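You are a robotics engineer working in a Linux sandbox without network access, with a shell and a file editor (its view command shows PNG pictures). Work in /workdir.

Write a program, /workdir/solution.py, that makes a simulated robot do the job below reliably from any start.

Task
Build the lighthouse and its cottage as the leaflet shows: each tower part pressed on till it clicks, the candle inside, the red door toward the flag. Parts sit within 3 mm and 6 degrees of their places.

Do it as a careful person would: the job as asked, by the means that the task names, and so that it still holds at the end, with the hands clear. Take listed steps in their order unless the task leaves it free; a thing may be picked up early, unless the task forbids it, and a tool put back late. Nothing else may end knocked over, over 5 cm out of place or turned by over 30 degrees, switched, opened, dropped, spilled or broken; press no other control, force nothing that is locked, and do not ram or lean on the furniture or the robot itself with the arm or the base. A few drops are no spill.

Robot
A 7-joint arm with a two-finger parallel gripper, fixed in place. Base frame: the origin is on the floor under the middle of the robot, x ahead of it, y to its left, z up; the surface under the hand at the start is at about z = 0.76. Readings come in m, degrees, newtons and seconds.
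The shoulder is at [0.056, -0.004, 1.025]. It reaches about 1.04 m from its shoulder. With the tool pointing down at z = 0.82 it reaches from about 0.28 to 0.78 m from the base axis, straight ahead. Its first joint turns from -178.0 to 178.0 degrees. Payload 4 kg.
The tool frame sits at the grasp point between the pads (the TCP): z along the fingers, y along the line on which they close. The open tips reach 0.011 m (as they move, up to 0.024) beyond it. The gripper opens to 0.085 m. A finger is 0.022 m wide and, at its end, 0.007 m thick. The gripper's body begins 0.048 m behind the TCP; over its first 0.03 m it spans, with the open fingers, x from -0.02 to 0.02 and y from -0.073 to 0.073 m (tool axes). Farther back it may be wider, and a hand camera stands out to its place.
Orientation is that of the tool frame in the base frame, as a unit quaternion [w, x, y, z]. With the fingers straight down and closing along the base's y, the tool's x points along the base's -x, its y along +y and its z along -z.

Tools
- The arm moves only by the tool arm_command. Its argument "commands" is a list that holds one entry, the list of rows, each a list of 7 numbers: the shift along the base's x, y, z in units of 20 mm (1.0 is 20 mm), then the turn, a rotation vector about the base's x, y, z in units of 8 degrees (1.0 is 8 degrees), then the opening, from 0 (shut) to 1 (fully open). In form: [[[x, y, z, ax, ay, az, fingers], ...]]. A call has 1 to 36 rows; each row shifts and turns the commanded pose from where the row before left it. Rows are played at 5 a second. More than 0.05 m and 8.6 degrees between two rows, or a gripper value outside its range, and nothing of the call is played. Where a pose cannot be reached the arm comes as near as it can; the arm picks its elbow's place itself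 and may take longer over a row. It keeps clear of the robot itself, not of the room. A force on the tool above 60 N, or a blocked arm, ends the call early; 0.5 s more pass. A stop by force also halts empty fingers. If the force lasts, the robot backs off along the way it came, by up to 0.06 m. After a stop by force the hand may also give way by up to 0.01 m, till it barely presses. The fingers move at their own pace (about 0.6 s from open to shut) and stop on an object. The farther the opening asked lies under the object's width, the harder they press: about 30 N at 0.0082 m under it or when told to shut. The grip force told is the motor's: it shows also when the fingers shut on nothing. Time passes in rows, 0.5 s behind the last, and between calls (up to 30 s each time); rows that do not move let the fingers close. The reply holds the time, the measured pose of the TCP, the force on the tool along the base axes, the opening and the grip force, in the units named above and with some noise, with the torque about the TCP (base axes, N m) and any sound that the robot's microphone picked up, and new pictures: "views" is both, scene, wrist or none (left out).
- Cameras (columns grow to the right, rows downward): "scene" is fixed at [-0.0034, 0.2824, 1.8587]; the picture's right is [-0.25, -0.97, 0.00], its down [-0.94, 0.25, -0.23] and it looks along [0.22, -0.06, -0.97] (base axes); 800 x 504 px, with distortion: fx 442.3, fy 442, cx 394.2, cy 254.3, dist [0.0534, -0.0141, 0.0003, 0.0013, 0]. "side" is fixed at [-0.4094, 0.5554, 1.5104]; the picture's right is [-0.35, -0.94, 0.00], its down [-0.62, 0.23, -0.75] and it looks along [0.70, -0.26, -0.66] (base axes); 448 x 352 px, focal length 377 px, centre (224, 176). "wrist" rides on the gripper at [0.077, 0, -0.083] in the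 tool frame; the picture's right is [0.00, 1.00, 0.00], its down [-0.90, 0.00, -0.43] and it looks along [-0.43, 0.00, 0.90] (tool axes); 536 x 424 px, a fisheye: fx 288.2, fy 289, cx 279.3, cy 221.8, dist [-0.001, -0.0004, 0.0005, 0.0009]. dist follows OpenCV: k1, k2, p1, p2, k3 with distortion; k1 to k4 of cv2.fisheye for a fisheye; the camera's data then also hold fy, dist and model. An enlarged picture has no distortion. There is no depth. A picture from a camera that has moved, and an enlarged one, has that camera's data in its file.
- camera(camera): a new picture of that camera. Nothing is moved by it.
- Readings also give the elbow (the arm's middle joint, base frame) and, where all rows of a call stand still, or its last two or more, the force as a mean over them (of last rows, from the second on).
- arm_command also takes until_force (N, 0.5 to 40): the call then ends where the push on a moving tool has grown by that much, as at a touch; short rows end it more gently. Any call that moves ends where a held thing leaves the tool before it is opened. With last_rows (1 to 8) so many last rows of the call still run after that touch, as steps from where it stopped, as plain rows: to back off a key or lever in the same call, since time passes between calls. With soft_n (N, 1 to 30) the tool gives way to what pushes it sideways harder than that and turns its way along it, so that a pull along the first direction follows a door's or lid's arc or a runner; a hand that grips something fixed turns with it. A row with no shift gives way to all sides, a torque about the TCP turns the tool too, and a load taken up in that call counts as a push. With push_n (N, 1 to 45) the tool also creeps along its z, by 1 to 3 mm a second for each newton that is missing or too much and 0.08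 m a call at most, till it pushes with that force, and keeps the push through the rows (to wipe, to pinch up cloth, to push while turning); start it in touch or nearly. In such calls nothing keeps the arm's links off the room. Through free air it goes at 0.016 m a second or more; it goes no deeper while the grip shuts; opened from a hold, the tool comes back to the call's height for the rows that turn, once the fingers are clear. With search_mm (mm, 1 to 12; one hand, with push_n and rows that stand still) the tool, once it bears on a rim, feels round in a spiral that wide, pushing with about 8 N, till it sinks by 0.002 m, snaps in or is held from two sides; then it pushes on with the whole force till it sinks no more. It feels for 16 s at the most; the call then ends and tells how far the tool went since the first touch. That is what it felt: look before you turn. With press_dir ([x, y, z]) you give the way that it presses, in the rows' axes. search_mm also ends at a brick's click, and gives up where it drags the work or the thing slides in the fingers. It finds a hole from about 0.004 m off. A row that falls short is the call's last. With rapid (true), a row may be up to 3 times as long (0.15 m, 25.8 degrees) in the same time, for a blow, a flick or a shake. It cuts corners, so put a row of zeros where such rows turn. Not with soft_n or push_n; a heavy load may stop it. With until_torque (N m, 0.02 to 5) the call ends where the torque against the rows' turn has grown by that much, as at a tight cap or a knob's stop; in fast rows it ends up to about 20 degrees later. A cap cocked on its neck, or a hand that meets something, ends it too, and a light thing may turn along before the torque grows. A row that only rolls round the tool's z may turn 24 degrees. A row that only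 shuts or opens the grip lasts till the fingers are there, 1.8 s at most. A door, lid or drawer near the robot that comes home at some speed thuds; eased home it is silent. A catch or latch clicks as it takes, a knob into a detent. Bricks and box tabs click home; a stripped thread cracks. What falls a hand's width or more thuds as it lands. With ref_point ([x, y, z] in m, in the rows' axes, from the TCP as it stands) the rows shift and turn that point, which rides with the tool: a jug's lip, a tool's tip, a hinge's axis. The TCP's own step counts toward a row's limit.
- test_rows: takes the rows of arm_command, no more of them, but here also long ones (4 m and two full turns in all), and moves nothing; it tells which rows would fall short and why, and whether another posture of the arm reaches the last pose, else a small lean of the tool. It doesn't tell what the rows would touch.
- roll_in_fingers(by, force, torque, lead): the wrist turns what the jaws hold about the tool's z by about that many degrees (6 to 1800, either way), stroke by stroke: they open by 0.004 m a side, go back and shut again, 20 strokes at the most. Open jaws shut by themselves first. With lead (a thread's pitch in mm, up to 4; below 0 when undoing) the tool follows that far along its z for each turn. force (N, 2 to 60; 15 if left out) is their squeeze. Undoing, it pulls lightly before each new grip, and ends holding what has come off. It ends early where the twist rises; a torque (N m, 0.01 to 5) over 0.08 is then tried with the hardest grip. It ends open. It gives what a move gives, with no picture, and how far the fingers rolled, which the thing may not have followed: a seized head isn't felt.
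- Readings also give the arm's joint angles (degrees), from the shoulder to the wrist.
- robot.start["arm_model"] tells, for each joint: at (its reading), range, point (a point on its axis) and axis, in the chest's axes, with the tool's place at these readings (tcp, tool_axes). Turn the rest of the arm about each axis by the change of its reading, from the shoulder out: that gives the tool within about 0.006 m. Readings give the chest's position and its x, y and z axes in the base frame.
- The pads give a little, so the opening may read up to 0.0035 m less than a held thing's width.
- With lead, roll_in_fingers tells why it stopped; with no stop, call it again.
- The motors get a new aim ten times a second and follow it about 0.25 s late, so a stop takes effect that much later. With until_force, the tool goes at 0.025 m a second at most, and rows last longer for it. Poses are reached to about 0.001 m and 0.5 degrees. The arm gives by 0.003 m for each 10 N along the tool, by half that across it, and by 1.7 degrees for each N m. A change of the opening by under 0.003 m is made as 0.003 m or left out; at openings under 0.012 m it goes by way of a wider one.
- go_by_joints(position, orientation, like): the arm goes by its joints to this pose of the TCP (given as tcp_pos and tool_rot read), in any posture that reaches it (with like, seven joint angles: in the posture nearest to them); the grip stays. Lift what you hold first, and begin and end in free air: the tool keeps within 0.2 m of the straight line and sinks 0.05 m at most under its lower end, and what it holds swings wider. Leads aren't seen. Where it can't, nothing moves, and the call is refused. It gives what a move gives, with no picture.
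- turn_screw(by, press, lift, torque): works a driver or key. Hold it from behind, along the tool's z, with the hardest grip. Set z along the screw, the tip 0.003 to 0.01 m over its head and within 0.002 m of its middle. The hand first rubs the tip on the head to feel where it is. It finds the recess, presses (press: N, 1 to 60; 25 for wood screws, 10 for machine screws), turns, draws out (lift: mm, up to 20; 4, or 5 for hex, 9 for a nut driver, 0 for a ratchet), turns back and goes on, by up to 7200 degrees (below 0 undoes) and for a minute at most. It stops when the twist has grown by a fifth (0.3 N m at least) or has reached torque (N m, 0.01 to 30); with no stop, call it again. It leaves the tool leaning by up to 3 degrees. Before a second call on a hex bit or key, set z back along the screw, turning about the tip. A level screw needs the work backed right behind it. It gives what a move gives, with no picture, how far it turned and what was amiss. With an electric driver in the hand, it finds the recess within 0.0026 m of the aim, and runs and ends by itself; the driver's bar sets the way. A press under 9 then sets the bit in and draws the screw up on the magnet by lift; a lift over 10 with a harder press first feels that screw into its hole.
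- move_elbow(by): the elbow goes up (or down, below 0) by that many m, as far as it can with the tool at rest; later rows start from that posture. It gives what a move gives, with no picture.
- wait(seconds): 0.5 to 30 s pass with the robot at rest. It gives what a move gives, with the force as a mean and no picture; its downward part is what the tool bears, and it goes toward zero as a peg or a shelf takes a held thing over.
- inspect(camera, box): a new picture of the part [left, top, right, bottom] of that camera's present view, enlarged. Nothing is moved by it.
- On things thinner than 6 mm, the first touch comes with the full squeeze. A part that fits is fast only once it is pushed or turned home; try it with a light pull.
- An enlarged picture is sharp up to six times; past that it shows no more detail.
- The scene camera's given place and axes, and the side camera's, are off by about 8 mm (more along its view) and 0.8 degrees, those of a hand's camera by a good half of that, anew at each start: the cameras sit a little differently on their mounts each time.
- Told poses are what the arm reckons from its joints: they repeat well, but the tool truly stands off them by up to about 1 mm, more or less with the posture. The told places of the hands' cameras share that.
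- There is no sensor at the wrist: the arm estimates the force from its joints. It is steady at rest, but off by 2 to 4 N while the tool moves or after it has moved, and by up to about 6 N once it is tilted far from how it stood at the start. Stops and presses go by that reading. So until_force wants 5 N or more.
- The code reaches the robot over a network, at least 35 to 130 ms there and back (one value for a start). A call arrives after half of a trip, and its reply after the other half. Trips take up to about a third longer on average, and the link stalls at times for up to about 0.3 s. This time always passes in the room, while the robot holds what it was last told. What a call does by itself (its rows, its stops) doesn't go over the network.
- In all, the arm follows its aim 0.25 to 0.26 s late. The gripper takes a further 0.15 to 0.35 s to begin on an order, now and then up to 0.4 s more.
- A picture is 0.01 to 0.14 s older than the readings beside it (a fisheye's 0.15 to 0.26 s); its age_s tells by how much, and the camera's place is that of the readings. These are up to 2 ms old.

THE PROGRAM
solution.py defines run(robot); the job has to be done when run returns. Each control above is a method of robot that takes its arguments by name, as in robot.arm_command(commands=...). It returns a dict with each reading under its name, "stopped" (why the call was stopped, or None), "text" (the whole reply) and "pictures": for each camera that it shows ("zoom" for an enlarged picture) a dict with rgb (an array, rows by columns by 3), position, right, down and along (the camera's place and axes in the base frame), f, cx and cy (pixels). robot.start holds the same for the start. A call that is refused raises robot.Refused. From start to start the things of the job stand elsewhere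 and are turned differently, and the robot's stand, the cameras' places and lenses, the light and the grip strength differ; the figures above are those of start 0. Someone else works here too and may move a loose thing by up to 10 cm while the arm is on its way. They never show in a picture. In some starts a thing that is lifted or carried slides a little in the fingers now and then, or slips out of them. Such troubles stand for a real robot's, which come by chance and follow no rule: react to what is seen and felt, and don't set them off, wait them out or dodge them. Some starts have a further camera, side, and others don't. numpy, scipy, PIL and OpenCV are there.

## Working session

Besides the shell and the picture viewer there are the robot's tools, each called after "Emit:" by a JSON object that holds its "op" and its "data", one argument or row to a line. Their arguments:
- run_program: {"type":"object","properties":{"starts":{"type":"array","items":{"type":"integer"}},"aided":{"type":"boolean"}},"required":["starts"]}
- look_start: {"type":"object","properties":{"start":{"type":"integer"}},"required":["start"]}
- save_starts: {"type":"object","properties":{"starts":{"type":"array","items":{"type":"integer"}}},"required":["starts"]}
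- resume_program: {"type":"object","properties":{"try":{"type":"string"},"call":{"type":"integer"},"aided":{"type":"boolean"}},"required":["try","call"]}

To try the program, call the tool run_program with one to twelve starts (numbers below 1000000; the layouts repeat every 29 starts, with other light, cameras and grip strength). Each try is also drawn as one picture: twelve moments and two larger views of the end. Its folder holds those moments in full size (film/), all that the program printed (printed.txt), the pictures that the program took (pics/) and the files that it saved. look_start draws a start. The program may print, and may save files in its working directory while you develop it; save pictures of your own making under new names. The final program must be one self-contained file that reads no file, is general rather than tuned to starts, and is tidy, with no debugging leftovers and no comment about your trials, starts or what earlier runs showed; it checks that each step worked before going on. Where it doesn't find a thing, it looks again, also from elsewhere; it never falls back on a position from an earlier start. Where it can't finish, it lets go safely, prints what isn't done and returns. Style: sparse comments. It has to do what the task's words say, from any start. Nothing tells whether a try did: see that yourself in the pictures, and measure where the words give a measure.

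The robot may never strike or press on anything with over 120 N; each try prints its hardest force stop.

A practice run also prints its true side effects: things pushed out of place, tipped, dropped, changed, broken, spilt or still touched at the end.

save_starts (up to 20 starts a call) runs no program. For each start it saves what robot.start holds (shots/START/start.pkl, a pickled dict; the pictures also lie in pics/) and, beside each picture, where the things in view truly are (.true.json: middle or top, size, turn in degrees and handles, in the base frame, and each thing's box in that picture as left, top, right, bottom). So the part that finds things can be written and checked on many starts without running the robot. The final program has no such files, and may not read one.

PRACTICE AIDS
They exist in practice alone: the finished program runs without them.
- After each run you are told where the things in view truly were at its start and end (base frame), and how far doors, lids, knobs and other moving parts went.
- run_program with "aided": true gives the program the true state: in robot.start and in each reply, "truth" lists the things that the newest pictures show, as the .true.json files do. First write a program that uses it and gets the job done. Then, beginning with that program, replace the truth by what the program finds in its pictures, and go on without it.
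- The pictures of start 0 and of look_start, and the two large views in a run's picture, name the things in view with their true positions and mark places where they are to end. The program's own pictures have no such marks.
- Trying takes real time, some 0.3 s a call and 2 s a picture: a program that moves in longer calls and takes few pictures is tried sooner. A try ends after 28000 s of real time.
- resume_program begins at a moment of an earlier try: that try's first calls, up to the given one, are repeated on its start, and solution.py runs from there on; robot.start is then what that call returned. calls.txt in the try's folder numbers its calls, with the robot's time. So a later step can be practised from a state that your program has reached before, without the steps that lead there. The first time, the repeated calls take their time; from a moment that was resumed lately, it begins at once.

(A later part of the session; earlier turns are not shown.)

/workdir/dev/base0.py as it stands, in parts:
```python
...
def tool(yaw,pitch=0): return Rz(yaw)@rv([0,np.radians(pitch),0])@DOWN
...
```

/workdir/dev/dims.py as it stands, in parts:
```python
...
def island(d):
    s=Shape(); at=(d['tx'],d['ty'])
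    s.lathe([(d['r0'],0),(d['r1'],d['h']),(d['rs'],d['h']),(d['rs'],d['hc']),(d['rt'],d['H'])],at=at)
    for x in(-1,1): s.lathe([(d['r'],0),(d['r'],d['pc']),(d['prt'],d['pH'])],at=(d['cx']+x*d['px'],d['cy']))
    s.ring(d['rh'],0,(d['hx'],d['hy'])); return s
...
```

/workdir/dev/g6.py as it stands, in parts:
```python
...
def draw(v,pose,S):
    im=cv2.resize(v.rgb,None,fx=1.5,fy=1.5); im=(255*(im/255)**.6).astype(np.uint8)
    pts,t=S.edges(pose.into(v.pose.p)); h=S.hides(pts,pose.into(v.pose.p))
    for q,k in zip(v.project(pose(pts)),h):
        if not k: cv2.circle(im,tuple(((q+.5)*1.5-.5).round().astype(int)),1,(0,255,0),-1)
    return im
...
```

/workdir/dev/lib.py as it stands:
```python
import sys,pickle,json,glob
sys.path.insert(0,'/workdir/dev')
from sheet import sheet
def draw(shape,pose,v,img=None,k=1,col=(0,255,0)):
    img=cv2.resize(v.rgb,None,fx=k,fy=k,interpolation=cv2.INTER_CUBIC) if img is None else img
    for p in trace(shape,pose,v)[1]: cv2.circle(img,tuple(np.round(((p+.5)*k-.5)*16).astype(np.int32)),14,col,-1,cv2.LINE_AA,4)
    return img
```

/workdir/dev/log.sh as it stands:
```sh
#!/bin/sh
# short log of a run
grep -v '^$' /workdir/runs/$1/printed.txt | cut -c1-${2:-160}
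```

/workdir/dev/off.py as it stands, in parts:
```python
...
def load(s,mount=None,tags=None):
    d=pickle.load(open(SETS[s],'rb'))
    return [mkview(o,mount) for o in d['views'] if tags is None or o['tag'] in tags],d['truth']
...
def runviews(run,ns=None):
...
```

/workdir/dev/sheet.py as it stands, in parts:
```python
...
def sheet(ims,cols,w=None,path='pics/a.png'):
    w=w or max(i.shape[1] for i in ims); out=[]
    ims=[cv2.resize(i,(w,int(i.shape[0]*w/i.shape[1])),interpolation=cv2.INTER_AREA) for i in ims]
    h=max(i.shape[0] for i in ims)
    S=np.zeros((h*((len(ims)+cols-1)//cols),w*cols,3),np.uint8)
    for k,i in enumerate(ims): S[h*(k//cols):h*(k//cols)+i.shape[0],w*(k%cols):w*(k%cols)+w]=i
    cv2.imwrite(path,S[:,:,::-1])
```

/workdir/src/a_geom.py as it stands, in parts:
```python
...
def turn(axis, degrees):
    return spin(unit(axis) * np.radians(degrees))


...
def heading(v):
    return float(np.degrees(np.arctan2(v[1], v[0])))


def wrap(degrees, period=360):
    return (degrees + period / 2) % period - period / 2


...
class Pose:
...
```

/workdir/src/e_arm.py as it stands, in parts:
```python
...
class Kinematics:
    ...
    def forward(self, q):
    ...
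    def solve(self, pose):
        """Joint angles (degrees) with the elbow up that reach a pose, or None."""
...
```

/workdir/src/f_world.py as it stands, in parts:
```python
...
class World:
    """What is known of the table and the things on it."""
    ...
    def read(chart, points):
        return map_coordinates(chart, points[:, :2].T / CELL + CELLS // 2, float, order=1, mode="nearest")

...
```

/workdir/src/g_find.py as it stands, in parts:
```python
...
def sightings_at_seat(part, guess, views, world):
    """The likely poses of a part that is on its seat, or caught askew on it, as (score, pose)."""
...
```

```bash
cd /workdir && for s in 1 4 10 19 9; do echo "## $s"; dev/log.sh 016_start$s 120 | grep -m1 -B7 -A5 "press False" | grep -v "grasp\|island"; done; echo; dev/log.sh 016_start5 120 | grep -m1 -B6 -A8 "pop, pop"
```

```text
## 1
 377  572  lined up [ 0.2 -0.  10.4] 0.1 F [-0.4  0.   1. ]
 379  576    push 11 False [ 0.4 -0.   1. ] F [-2.9 -0.5 11.2]
 379  576  slid True [ 0.4 -0.   1. ] F [-2.9 -0.5 11.2]
 380  579    stop: None heard: snap F [-2.1, -0.1, 21.4] gap 0.0445
 380  579    push 22 False [ 0.  -0.6  0. ] F [-2.1 -0.1 21.4]
 381  581    stop: None heard: pop, pop F [0.7, 0.4, 2.6] gap 0.0445
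 381  581  press False 2 [-0.1 -1.3 -0.1] 1.1
 382  582    stop: None heard: snap F [0.4, -0.2, 3.7] gap 0.0445
 384  586 == small red storey
 390  593  confirm small red storey True d[-0.4  0.7  0.4] tilt 0.3/0 yaw -97/-171.0 0.62 seat [ 0.6 -0.3  0.3  0. ]
 398  604  reach d[-0.4  0.6  0.6] tilt 0.2/0 yaw -97/-171.0 tool err [-0.  -0.6 -0.4] F [-1.  -1.2  0.7] q [ 59.  43.  
 399  606  took gap 44.5
## 4
 318  509  lined up [ 0.3 -0.1 10.8] 0.2 F [-0.7  0.5 -0.2]
 320  514    push 11 False [-0.3  0.2  1.5] F [-0.5  1.2 10.8]
 320  514  slid True [-0.3  0.2  1.5] F [-0.5  1.2 10.8]
 321  516    stop: None heard: snap F [-1.0, 0.7, 22.6] gap 0.0483
 321  516    push 22 False [-0.5 -0.6  0.7] F [-1.   0.7 22.6]
 322  519    stop: None heard: pop F [-0.6, 1.4, 3.6] gap 0.0483
 322  519  press False 2 [-0.5 -1.4  1.8] 0.8
 325  523 == small white storey
 331  531  confirm small white storey True d[-1.1  1.2  0.4] tilt 0.4/0 yaw -23/157.0 0.52 seat [1.  1.8 0.4 0. ]
 339  542  reach d[-1.   1.3  0.3] tilt 0.3/0 yaw -23/157.0 tool err [ 0.4 -0.1 -0.2] F [-1.4  1.4 -0.4] q [51. 42.  4. 
 340  544  took gap 48.3
 341  547    push 22 False [3.5 0.7 1.8] F [-2.   0.4 20.9]
## 10
 295  468  lined up [-0.2  0.2 11.1] 0.4 F [1.5 0.4 0.6]
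 297  473    push 11 False [0.1 0.3 1.3] F [1.2 0.3 9.9]
 297  473  slid True [0.1 0.3 1.3] F [1.2 0.3 9.9]
 298  475    stop: None heard: snap F [0.1, -1.4, 21.4] gap 0.048
 298  475    push 22 False [-0.3  0.1  0.1] F [ 0.1 -1.4 21.4]
 299  478    stop: None heard: pop F [2.0, 0.7, 2.4] gap 0.048
 299  478  press False 2 [-0.8 -0.   0.3] 0.6
 302  482 == small white storey
 308  490  confirm small white storey True d[-0.3  1.7  0.1] tilt 0.3/0 yaw 43/134.0 0.57 seat [0.2 0.4 0.3 3. ]
 314  499  reach d[-0.2  1.5  0.1] tilt 0.2/0 yaw 43/134.0 tool err [-0.4 -0.4  0.2] F [2.2 0.3 0.2] q [ 52.  55.  12.  
 315  501  took gap 48.0
 316  503    push 22 False [2.2 2.2 0.7] F [ 2.2  0.3 21.9]
## 19
 274  437  lined up [ 0.4 -0.1 11. ] 0.5 F [ 0.6 -1.1 -0.1]
 276  441    push 11 False [0.1 0.5 1.4] F [-0.4 -3.5 10.7]
 276  441  slid True [0.1 0.5 1.4] F [-0.4 -3.5 10.7]
 277  444    stop: None heard: snap F [-0.9, -2.9, 22.8] gap 0.0484
 277  444    push 22 False [0.1 0.3 0.3] F [-0.9 -2.9 22.8]
 278  447    stop: None heard: pop F [-0.5, -0.2, 2.1] gap 0.0484
 278  447  press False 2 [-0.4  0.1  0.5] 0.7
 279  448    stop: None heard: snap F [1.1, -0.4, 2.9] gap 0.0484
 281  451 == small white storey
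 287  458  confirm small white storey True d[-1.3  1.  -0.1] tilt 0.1/0 yaw -43/-135.0 0.62 seat [0.2 0.  0.1 3. ]
 295  469  reach d[-1.5  1.1  0.2] tilt 0.3/0 yaw -43/-135.0 tool err [-0.3 -0.4  0.2] F [ 1.1 -1.3 -0.4] q [59. 38.  9.
 296  471  took gap 48.4
## 9
 411  654  lined up [-0.2  0.1 11. ] 0.2 F [ 0.4  2.8 -1.6]
 413  659    push 11 False [ 0.5 -0.   1.4] F [0.3 2.3 8.9]
 413  659  slid True [ 0.5 -0.   1.4] F [0.3 2.3 8.9]
 414  662    stop: None heard: snap F [1.1, 1.9, 21.5] gap 0.0576
 414  662    push 22 False [-0.  -0.9 -0.1] F [ 1.1  1.9 21.5]
 415  664    stop: None heard: pop F [0.9, 2.4, 1.3] gap 0.0576
 415  664  press False 4 [-0.7 -2.5  0.1] 2.2
 418  668 == gallery
 424  676  confirm gallery True d[ 0.5 -1.1 -0.6] tilt 0.3/0 yaw -25/165.0 0.51 seat [ 1.5 -0.5  0.3  0. ]
 433  688  reach d[ 0.5 -1.1 -0.7] tilt 0.5/0 yaw -25/165.0 tool err [-0.   0.4 -0.5] F [-0.2  1.9 -1.4] q [30. 40. -6. 
 434  690  took gap 57.6
 435  693    push 22 False [-0.7 -0.4  1.1] F [-0.9  2.  21.5]

 468  716  island True [ 1.1 -0.6  0.2] -0.5 0.70
 469  716  grasp change [-0.4  0.4  0.2] [-0.7  0.8 -0. ] 0.60 d[-0.   0.2 -0. ] tilt 1.0/1 yaw 15/-64.0
 472  720  grasp change [ 0.1 -0.1 -0.1] [ 0.1  0.1 -0. ] 0.62 d[0.3 0.6 0.1] tilt 0.0/1 yaw 15/-64.0
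 474  722  lined up [ 0.2  0.2 11.2] 0.3 F [ 1.7  0.1 -1.4]
 476  727    push 11 False [ 0.  -0.7  0.6] F [ 1.9 -2.5 10.2]
 476  727  slid True [ 0.  -0.7  0.6] F [ 1.9 -2.5 10.2]
 477  729    stop: None heard: snap, pop, pop, pop F [1.8, -1.2, 19.0] gap 0.0409
 477  729    push 22 False [-0.8  0.  -1.8] F [ 1.8 -1.2 19. ]
 478  732    stop: None heard: snap, snap, snap F [3.2, 0.0, 23.7] gap 0.0403
 478  732    push 28 False [-1.6  0.1 -6.8] F [ 3.2  0.  23.7]
 479  734  press True 6 [-1.8  0.1 -6.7] 2.7
 482  738 == lantern
 488  746  confirm lantern True d[0.2 1.2 0.2] tilt 0.7/0 yaw -44/-59.0 0.65 seat [ 0.7 -0.2  0.7  0. ]
 488  746 == dome
 494  756  confirm dome True d[ 0.   0.5 -0.2] tilt 16.8/17 yaw 1/-40.0 0.69
```

```bash
cd /workdir && cat > dev/k1.py <<'EOF'
exec(open('/workdir/dev/off.py').read())
st=pickle.load(open('shots/6/start.pkl','rb')); K=Kinematics(st)
print(np.linalg.norm(K.tool.p-K.points[5]),K.points)
q=np.radians([61.1,40.8,11.8,69.9,-6.6,70.9,-4.3]); t,J=K.forward(q); J[3:]/=.2; print(t.p)
for big,mid,small in ((1,1,1),(1,1,.5),(1,1,.25),(1,.6,.3),(1,.5,.1)):
  for k in (1000,1300,1600,2500):
    c=1/(k*np.array([big,big,mid,mid,small,small,small]))
    C=J@np.diag(c)@J.T+np.diag([.15e-3,.15e-3,.3e-3,.03,.03,.03])
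    w=np.linalg.solve(C,[0,0,.016,0,0,0]); print((big,mid,small),k,'w',w,'ratio %.2f'%(np.hypot(*w[:2])/w[2]),'d22',(C[:,2]*22)*[1e3,1e3,1e3,57,57,57])
EOF
python3 dev/k1.py
```

```text
0.30920021021985084 [[ 0.06 -0.    0.9 ]
 [ 0.06 -0.    1.02]
 [ 0.13 -0.06  1.21]
 [ 0.21 -0.11  1.4 ]
 [ 0.38  0.01  1.4 ]
 [ 0.47  0.07  1.39]
 [ 0.47  0.07  1.23]]
[0.39 0.46 0.93]
(1, 1, 1) 1000 w [-5.86 -7.73 25.84 -0.36  0.22 -0.  ] ratio 0.38 d22 [ 2.35  3.03 15.36  0.87 -0.59  0.02]
(1, 1, 1) 1300 w [-6.04 -7.97 29.02 -0.33  0.2  -0.  ] ratio 0.34 d22 [ 1.81  2.33 13.34  0.67 -0.45  0.01]
(1, 1, 1) 1600 w [-6.04 -7.97 31.48 -0.3   0.19 -0.  ] ratio 0.32 d22 [ 1.47  1.89 12.07  0.55 -0.37  0.01]
(1, 1, 1) 2500 w [-5.66 -7.44 36.48 -0.25  0.16 -0.  ] ratio 0.26 d22 [ 0.94  1.21 10.1   0.35 -0.24  0.01]
(1, 1, 0.5) 1000 w [-4.6  -5.93 25.22 -0.32  0.19 -0.01] ratio 0.30 d22 [ 2.36  2.98 15.36  0.86 -0.59  0.02]
(1, 1, 0.5) 1300 w [-4.88 -6.29 28.5  -0.29  0.18 -0.01] ratio 0.28 d22 [ 1.82  2.29 13.34  0.66 -0.45  0.02]
(1, 1, 0.5) 1600 w [-4.98 -6.43 31.06 -0.27  0.17 -0.01] ratio 0.26 d22 [ 1.48  1.86 12.07  0.54 -0.37  0.01]
(1, 1, 0.5) 2500 w [-4.87 -6.28 36.23 -0.23  0.15 -0.01] ratio 0.22 d22 [ 0.95  1.19 10.1   0.35 -0.24  0.01]
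(1, 1, 0.25) 1000 w [-3.19 -3.9  24.52 -0.27  0.17 -0.01] ratio 0.21 d22 [ 2.4   2.87 15.36  0.84 -0.6   0.03]
(1, 1, 0.25) 1300 w [-3.5  -4.3  27.89 -0.25  0.16 -0.01] ratio 0.20 d22 [ 1.84  2.21 13.34  0.65 -0.46  0.02]
(1, 1, 0.25) 1600 w [-3.68 -4.53 30.54 -0.23  0.15 -0.01] ratio 0.19 d22 [ 1.5   1.79 12.08  0.53 -0.37  0.02]
(1, 1, 0.25) 2500 w [-3.81 -4.69 35.9  -0.2   0.13 -0.01] ratio 0.17 d22 [ 0.96  1.15 10.1   0.34 -0.24  0.01]
(1, 0.6, 0.3) 1000 w [-4.47 -5.51 24.01 -0.27  0.17 -0.01] ratio 0.30 d22 [ 3.55  4.25 16.59  1.03 -0.76  0.03]
(1, 0.6, 0.3) 1300 w [-4.88 -6.03 27.32 -0.26  0.17 -0.01] ratio 0.28 d22 [ 2.73  3.27 14.29  0.79 -0.58  0.03]
(1, 0.6, 0.3) 1600 w [-5.12 -6.34 29.91 -0.24  0.16 -0.01] ratio 0.27 d22 [ 2.22  2.65 12.85  0.64 -0.47  0.02]
(1, 0.6, 0.3) 2500 w [-5.31 -6.57 35.19 -0.21  0.14 -0.01] ratio 0.24 d22 [ 1.42  1.7  10.6   0.41 -0.3   0.01]
(1, 0.5, 0.1) 1000 w [-2.48 -2.7  22.06 -0.18  0.12 -0.02] ratio 0.17 d22 [ 4.23  4.56 17.22  1.05 -0.86  0.06]
(1, 0.5, 0.1) 1300 w [-2.84 -3.12 25.45 -0.17  0.12 -0.02] ratio 0.17 d22 [ 3.26  3.51 14.77  0.81 -0.66  0.04]
(1, 0.5, 0.1) 1600 w [-3.1  -3.41 28.17 -0.16  0.11 -0.02] ratio 0.16 d22 [ 2.65  2.85 13.24  0.66 -0.54  0.04]
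(1, 0.5, 0.1) 2500 w [-3.5  -3.88 33.8  -0.15  0.1  -0.02] ratio 0.15 d22 [ 1.69  1.82 10.85  0.42 -0.34  0.02]
```

```bash
cd /workdir && for s in 1 2 3 9; do echo "## $s"; dev/log.sh 016_start$s 150 | grep -B4 "missed it\|RESTAGED flag" | grep "to_board\|to_seat w\|reach\|took\|TROUBLE\|RESTAGED\|left the" | cut -c1-128 | head -20; done
```

```text
## 1
  75  133  to_board w8 pitch 90 tip [ 1. -2.  8.] | tilt 6 roll -27 op 25 c0.25 | tilt 10 roll 102 op 25 c0.03 | 3.27 0.7s
  86  147  reach d[-0.4  0.5  0. ] tilt 88.9/90 yaw 70/72.0 tool err [ 0.2 -0.2 -0.1] F [-1.4  1.   1.3] q [ 18.  72.  29.  29. 
  90  152 TROUBLE in attempt : the fingers missed it
  96  160  to_board w13 pitch 90 tip [ 1. -2. 32.] | tilt 5 roll -26 op 31 c0.09 | tilt 10 roll 101 op 31 c0.04 | 3.46 0.3s
 104  171  reach d[-0.2  1.1  0.1] tilt 89.9/90 yaw 71/71.0 tool err [-0.2 -0.   0.3] F [-0.6 -0.3  0.3] q [ 11.  71.  23.  31. 
 105  172  took gap 12.9
 115  188  RESTAGED flag
## 2
  83  157  to_board w8 pitch 90 tip [ 1. -3.  8.] | tilt 2 roll -59 op 25 c0.00 | tilt 0 roll 12 op 25 c0.00 | 1.96 0.6s
  90  169  reach d[-0.9  1.7  0.1] tilt 90.3/90 yaw -138/-138.0 tool err [0.1 0.1 0.1] F [0.1 1.8 0.1] q [ 21.  63.  23.  50. -2
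  94  174 TROUBLE in attempt : the fingers missed it
 100  184  to_board w8 pitch 90 tip [ 1. -4.  8.] | tilt 1 roll 120 op 25 c0.03 | tilt 0 roll 108 op 25 c0.00 | 3.07 1.3s
 109  201  reach d[-0.8  1.4  0.4] tilt 90.1/90 yaw -138/-138.0 tool err [ 0.3 -0.1  0.4] F [-0.1 -0.5 -0.8] q [  4.  64. -25.  
 113  208 TROUBLE in attempt : the fingers missed it
 119  216  to_board w8 pitch 90 tip [ 1. -3.  8.] | tilt 3 roll -59 op 25 c0.00 | tilt 0 roll 14 op 25 c0.00 | 3.17 0.7s
 126  228  reach d[-0.8  1.2  0.2] tilt 90.3/90 yaw -138/-138.0 tool err [-0.4 -0.2 -0.4] F [ 1.5  2.2 -0.8] q [ 18.  62.  15.  
 130  233 TROUBLE in attempt : the fingers missed it
 136  243  to_board w8 pitch 60 tip [ 0. -1.  4.] | tilt 30 roll -60 op 25 c0.37 | tilt 30 roll 14 op 25 c0.22 | 3.82 0.8s
 145  257  reach d[-0.4  1.   0.5] tilt 90.3/90 yaw -138/-138.0 tool err [0.5 0.2 0. ] F [ 0.4  1.1 -1.9] q [ 43.  61.  34.  70.
 149  263 TROUBLE in attempt : the fingers missed it
 155  272  to_board w8 pitch 105 tip [-0. -2. 13.] | tilt 17 roll -59 op 25 c0.00 | tilt 18 roll -13 op 18 c0.48 | 3.63 0.5s
 161  282  reach d[-1.2  1.3  0.1] tilt 90.2/90 yaw -139/-138.0 tool err [ 0.3  0.1 -1. ] F [-0.3  0.6  0.1] q [  4.  62.  -0.  
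 162  283    stop: row 3: the held thing left the tool heard: None F [1.2, 2.9, 0.8] gap 0.0
 165  288 TROUBLE in attempt : the fingers missed it
## 3
  79  146  to_board w13 pitch 75 tip [ 0. -0. 28.] | tilt 21 roll 83 op 19 c0.98 | tilt 21 roll -8 op 24 c0.52 | 5.83 0.5s
  89  162  reach d[-1.9 -0.6  0.2] tilt 90.2/90 yaw 174/174.0 tool err [ 0.3 -0.1  0.6] F [ 1.2 -1.1 -1.4] q [-10.  74. -32.  32
  90  163    stop: row 2: the held thing left the tool heard: None F [1.3, -0.7, 0.0] gap 0.0
  93  168 TROUBLE in attempt : the fingers missed it
## 9
  79  144  to_board w6 pitch 120 tip [-0.  0. 63.] | tilt 30 roll 22 op 24 c0.29 | tilt 30 roll 61 op 24 c0.21 | 3.57 0.5s
  86  155  reach d[ 0.4 -0.   0. ] tilt 90.1/90 yaw 119/119.0 tool err [-0.1 -0.3  0. ] F [ 1.2  1.7 -1.1] q [ -5.  77. -25.  28
  90  161 TROUBLE in attempt : the fingers missed it
  96  169  to_board w6 pitch 120 tip [-0.  0. 63.] | tilt 30 roll 22 op 24 c0.29 | tilt 30 roll 61 op 24 c0.21 | 4.79 0.4s
 105  182  reach d[ 0.9 -0.4  0.5] tilt 90.1/90 yaw 119/119.0 tool err [0.2 0.1 0.6] F [ 1.5  0.3 -1.4] q [ -5.  79. -24.  24.  
 106  184  took gap 5.7
 117  203  RESTAGED flag
```

```bash
cd /workdir && dev/log.sh 016_start5 150 | sed -n '/RESTAGED flag/,/== roof/p' | cut -c1-135; for s in 1 2 4 9 10 19; do dev/log.sh 016_start$s 150 | sed -n '/== flag/,/== roof/p' | grep "to_seat w\|slid\|turned\|seat \[\|push" | cut -c1-130 | head -7; done
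```

```text
  97  165  RESTAGED flag
  97  165 == flag
 103  173  confirm flag True d[-0.2  0.6 -0. ] tilt 89.9/90 yaw -150/-150.0 0.58
 103  173  to_seat w13 pitch 60 tip [ 0. -1. 36.] | tilt 30 roll -79 op 31 c0.17 | tilt 60 roll 85 op 31 c0.06 | 4.14 0.6s
 113  187  reach d[-0.3  0.7  0.2] tilt 89.8/90 yaw -150/-150.0 tool err [ 0.3 -0.5 -0.4] F [ 1.  -2.6 -1. ] q [ 43.  63.  22.  58.  12
 114  189  took gap 12.8
 119  200  island True [ 0.5 -0.2 -0.4] -0.7 0.57
 120  200  grasp change [-0.9  0.2 -0. ] [0.9 1.2 0.3] 0.63 d[ 0.4  0.5 -0.3] tilt 1.2/0 yaw 30/31.0
 123  203  grasp change [-0.  -0.2  0. ] [0.5 0.2 0.4] 0.61 d[0.1 1.1 0.6] tilt 0.2/1 yaw 30/31.0
 127  207  lined up [ 0.4 -0.9 21.3] 0.5 F [ 1.8 -2.6 -2.3]
 129  211    push 11 False [-2.3  1.9 15.2] F [-0.6 -3.5 12. ]
 130  215    stop: row 10: it sank and bears again, or is held from two sides heard: None F [2.6, -3.5, -1.3] gap 0.0128
 130  215    push 11 True [-3.1  1.3  5.4] F [ 2.6 -3.5 -1.3]
 130  215  slid False [-3.1  1.3  5.4] F [ 2.6 -3.5 -1.3]
 134  219  island True [ 1.2 -0.2 -0.3] -0.8 0.57
 135  219  grasp change [-0.4  0.  -0.5] [ 0.7 -1.3  0.4] 0.64 d[-0.2  1.1  0.2] tilt 1.4/4 yaw 30/29.0
 138  222  grasp change [-0.2  0.1  0.2] [ 0.7 -0.4  0.4] 0.61 d[-0.2  1.3 -0.3] tilt 0.6/2 yaw 29/29.0
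 142  226  lined up [ 0.9  0.4 20.6] 0.3 F [-0.4 -3.2 -1.7]
 144  230    push 11 False [ 0.3  1.1 16.3] F [ 0.5 -3.6 10.1]
 145  237    stop: row 10: it sank and bears again, or is held from two sides heard: None F [2.1, -3.0, 0.2] gap 0.0128
 145  237    push 11 True [-1.1 -0.2  0.1] F [ 2.1 -3.   0.2]
 145  237  slid True [-1.1 -0.2  0.1] F [ 2.1 -3.   0.2]
 149  244 == flag
 155  253  confirm flag True d[-0.4  1.2 -0.3] tilt 0.1/0 yaw 30/30.0 0.53 seat [ 0.3 -0.9  0.1 74.7]
 164  266  reach d[-0.3  1.1 -0.2] tilt 0.2/0 yaw 30/30.0 tool err [ 0.1 -0.2 -0.8] F [ 2.   0.6 -1.4] q [ 37.  40. -17.  89.  14.  53.
 165  268  took gap 6.7
 171  277  turned flag
 171  277 == flag
 177  287  confirm flag True d[-0.2  0.4  0.8] tilt 0.1/0 yaw -45/-44.0 0.50 seat [0.  0.2 0.1 0.1]
 177  287 == roof
 122  199  to_seat w13 pitch 60 tip [ 0. -1. 32.] | tilt 30 roll -80 op 31 c0.21 | tilt 60 roll -92 op 31 c0.00 | 4.26 0.5s
 145  230    push 11 False [0.1 0.  0.6] F [0.8 0.2 4.6]
 145  230  slid True [0.1 0.  0.6] F [0.8 0.2 4.6]
 155  248  confirm flag True d[-0.4  0.9  0. ] tilt 0.2/0 yaw -157/-157.0 0.55 seat [  0.2  -0.6   0.2 120.6]
 176  276  turned flag
 182  284  confirm flag True d[-0.4  1.3  0.9] tilt 0.2/0 yaw -68/-68.0 0.47 seat [ 0.2  0.4  0.2 31.8]
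 195  302  turned flag
 171  297  to_seat w13 pitch 45 tip [-0.  1. 28.] | tilt 45 roll 9 op 31 c0.22 | tilt 45 roll 77 op 31 c0.00 | 4.21 0.6s
 190  330    push 11 False [-0.1  0.3 -0.5] F [ 1.3  1.9 10.2]
 190  330  slid True [-0.1  0.3 -0.5] F [ 1.3  1.9 10.2]
 201  347  confirm flag True d[-0.6  1.   0.1] tilt 0.1/0 yaw 29/30.0 0.52 seat [ 0.8 -1.   0.1 73.9]
 214  368  turned flag
 221  380  confirm flag True d[-0.5  0.6  1.2] tilt 0.0/0 yaw -50/-49.0 0.46 seat [0.6 0.1 0.  5. ]
 237  403  turned flag
  98  178  to_seat w13 pitch 60 tip [-0.  0. 32.] | tilt 30 roll -11 op 31 c0.20 | tilt 60 roll -77 op 31 c0.00 | 4.44 0.3s
 118  209    push 11 False [ 1.  -0.4 -0.4] F [-3.2  2.3 11.5]
 118  209  slid True [ 1.  -0.4 -0.4] F [-3.2  2.3 11.5]
 128  227  confirm flag True d[-2.   1.7  0.5] tilt 0.3/0 yaw -145/-146.0 0.46 seat [  0.3   0.2   0.3 121.8]
 145  252  turned flag
 152  262  confirm flag True d[-2.2  1.9 -0.4] tilt 0.0/0 yaw -56/-56.0 0.43 seat [ 0.4 -0.7  0.  33. ]
 169  285  turned flag
 123  212  to_seat w6 pitch 60 tip [ 0. -1. 54.] | tilt 30 roll 62 op 24 c0.20 | tilt 60 roll 23 op 24 c0.03 | 3.49 0.8s
 146  249    push 11 False [ 0.6  1.5 -3.7] F [ 1.8 -4.5 10.4]
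 146  249  slid True [ 0.6  1.5 -3.7] F [ 1.8 -4.5 10.4]
 156  264  confirm flag True d[ 0.5 -1.1  0.9] tilt 0.2/0 yaw 134/134.0 0.49 seat [ 0.7 -0.6  0.2  5.8]
 171  286  turned flag
 177  295  confirm flag True d[ 0.4 -0.7  1. ] tilt 0.3/0 yaw 110/110.0 0.50 seat [ 1.2 -0.5  0.3 29.5]
 195  322  turned flag
 104  180  to_seat w13 pitch 60 tip [ 1. -2. 27.] | tilt 23 roll 1 op 19 c1.02 | tilt 60 roll -95 op 24 c0.34 | 4.83 0.8s
 126  212    push 11 False [ 0.5 -0.6  0.6] F [-2.4 -1.2  9.8]
 126  212  slid True [ 0.5 -0.6  0.6] F [-2.4 -1.2  9.8]
 136  230  confirm flag True d[0.  1.2 0.9] tilt 0.2/0 yaw -160/-161.0 0.52 seat [  0.7   0.3   0.2 117.2]
 151  252  turned flag
 157  260  confirm flag True d[0.7 2.1 0.7] tilt 0.1/0 yaw -40/-40.0 0.50 seat [0.6 0.  0.1 2.8]
  81  144  to_seat w13 pitch 60 tip [-0.  0. 32.] | tilt 30 roll 88 op 31 c0.27 | tilt 60 roll 99 op 31 c0.00 | 4.75 1.5s
 100  177    push 11 False [-0.1  0.  -0.7] F [-3.5 -2.6 11.2]
 100  177  slid True [-0.1  0.  -0.7] F [-3.5 -2.6 11.2]
 111  194  confirm flag True d[-0.6  1.5  0.2] tilt 0.2/0 yaw 43/43.0 0.53 seat [ 0.5 -0.8  0.2 89.7]
 126  217  turned flag
 132  226  confirm flag True d[-0.6  1.6  0.1] tilt 0.1/0 yaw -46/-45.0 0.51 seat [ 0.8 -1.   0.1  0.9]
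```

```bash
cd /workdir && python3 - <<'EOF'
import pickle
for run,a,b in (('016_start1',156,182),('016_start4',129,152),('016_start9',157,177),('016_start2',202,221)):
    for o in pickle.load(open(f'runs/{run}/log.pkl','rb'))['log']:
        if a<=o['n']<=b:
            import numpy as np
            t=[t for t in o['truth'] if 'flag' in t['name']]; R=o['told'][0]
            print(run,o['n'],[w for w in o['who'] if w in('turn_flag','reach_for','confirm')],'gap',o['gap'],t and (t[0]['yaw'],t[0]['tilt']),'tool %.0f'%np.degrees(np.arctan2(R[1,0],R[0,0])))
EOF
```

```text
016_start1 158 ['turn_flag', 'reach_for'] gap 0.0243 (-157.0, 0) tool -7
016_start1 168 ['turn_flag'] gap 0.0065 (160.0, 1) tool -8
016_start1 170 ['turn_flag'] gap 0.0065 (-79.0, 1) tool 113
016_start1 172 ['turn_flag'] gap 0.0065 (-61.0, 1) tool 131
016_start1 179 ['confirm'] gap 0.0239 (-68.0, 0) tool 78
016_start1 182 ['confirm'] gap 0.0239 (-68.0, 0) tool -7
016_start4 131 ['turn_flag', 'reach_for'] gap 0.0243 (-146.0, 0) tool 0
016_start4 140 ['turn_flag'] gap 0.0068 (-174.0, 2) tool -0
016_start4 142 ['turn_flag'] gap 0.0068 (-51.0, 3) tool 122
016_start4 149 ['confirm'] gap 0.0239 (-56.0, 0) tool 78
016_start4 152 ['confirm'] gap 0.0239 (-56.0, 0) tool -8
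016_start9 159 ['turn_flag', 'reach_for'] gap 0.024 (134.0, 0) tool -11
016_start9 166 ['turn_flag'] gap 0.0087 (157.0, 1) tool -11
016_start9 168 ['turn_flag'] gap 0.0087 (110.0, 1) tool -57
016_start9 174 ['confirm'] gap 0.0237 (110.0, 0) tool 81
016_start9 177 ['confirm'] gap 0.0237 (110.0, 0) tool -4
016_start2 204 ['turn_flag', 'reach_for'] gap 0.0244 (30.0, 0) tool 54
016_start2 209 ['turn_flag'] gap 0.0087 (41.0, 0) tool 54
016_start2 211 ['turn_flag'] gap 0.0087 (-44.0, 1) tool -31
016_start2 218 ['confirm'] gap 0.0244 (-49.0, 0) tool 92
016_start2 221 ['confirm'] gap 0.0244 (-49.0, 0) tool 6
```

```bash
cd /workdir && cat > dev/g9.py <<'EOF'
exec(open('/workdir/dev/off.py').read())
ims=[]
for run,ns in (('016_start1',(168,170,172)),('016_start4',(140,)),('016_start9',(166,)),('016_start2',(209,))):
    for n,v in runviews(run,ns).items():
        t=v.T['yellow flag pole']; w=World(); f=w.parts[1]
        c=v.T['rocky island']; w.island=Pose(turn(Z,c['yaw']),[c['centre'][0],c['centre'][1],.7905])
        F=sightings_at_seat(f,w.island@f.seat,[v],w); s,p=max(F,key=lambda f:f[0]); print(n,[('%.2f'%s,round(wrap(heading(p.R[:,0])-t['yaw']))) for s,p in F])
        ims.append(draw(f.shape,p,v))
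sheet(ims,3,520)
EOF
OMP_NUM_THREADS=1 python3 dev/g9.py
```

```text
168 [('0.27', 167), ('0.26', -175), ('0.26', -175), ('0.34', 1), ('0.22', 161), ('0.16', 158), ('0.15', 153)]
170 [('0.39', 42), ('0.28', -174), ('0.40', 24), ('0.25', -172), ('0.09', 42), ('0.17', 41), ('0.26', 55)]
172 [('0.38', 24), ('0.38', 24), ('0.25', -172), ('0.23', -173), ('0.47', 24), ('0.21', 23), ('0.24', 23)]
140 [('0.22', 158), ('0.47', 4), ('0.49', 4), ('0.36', 167), ('0.21', 139), ('0.17', 167), ('0.19', 151)]
166 [('0.48', -17), ('0.49', -1), ('0.33', -174), ('0.47', 25), ('0.48', -19), ('0.25', -17), ('0.21', -17)]
209 [('0.26', -85), ('0.41', 1), ('0.30', 4), ('0.24', -5), ('0.22', -84), ('0.09', -88), ('0.17', -88)]
```

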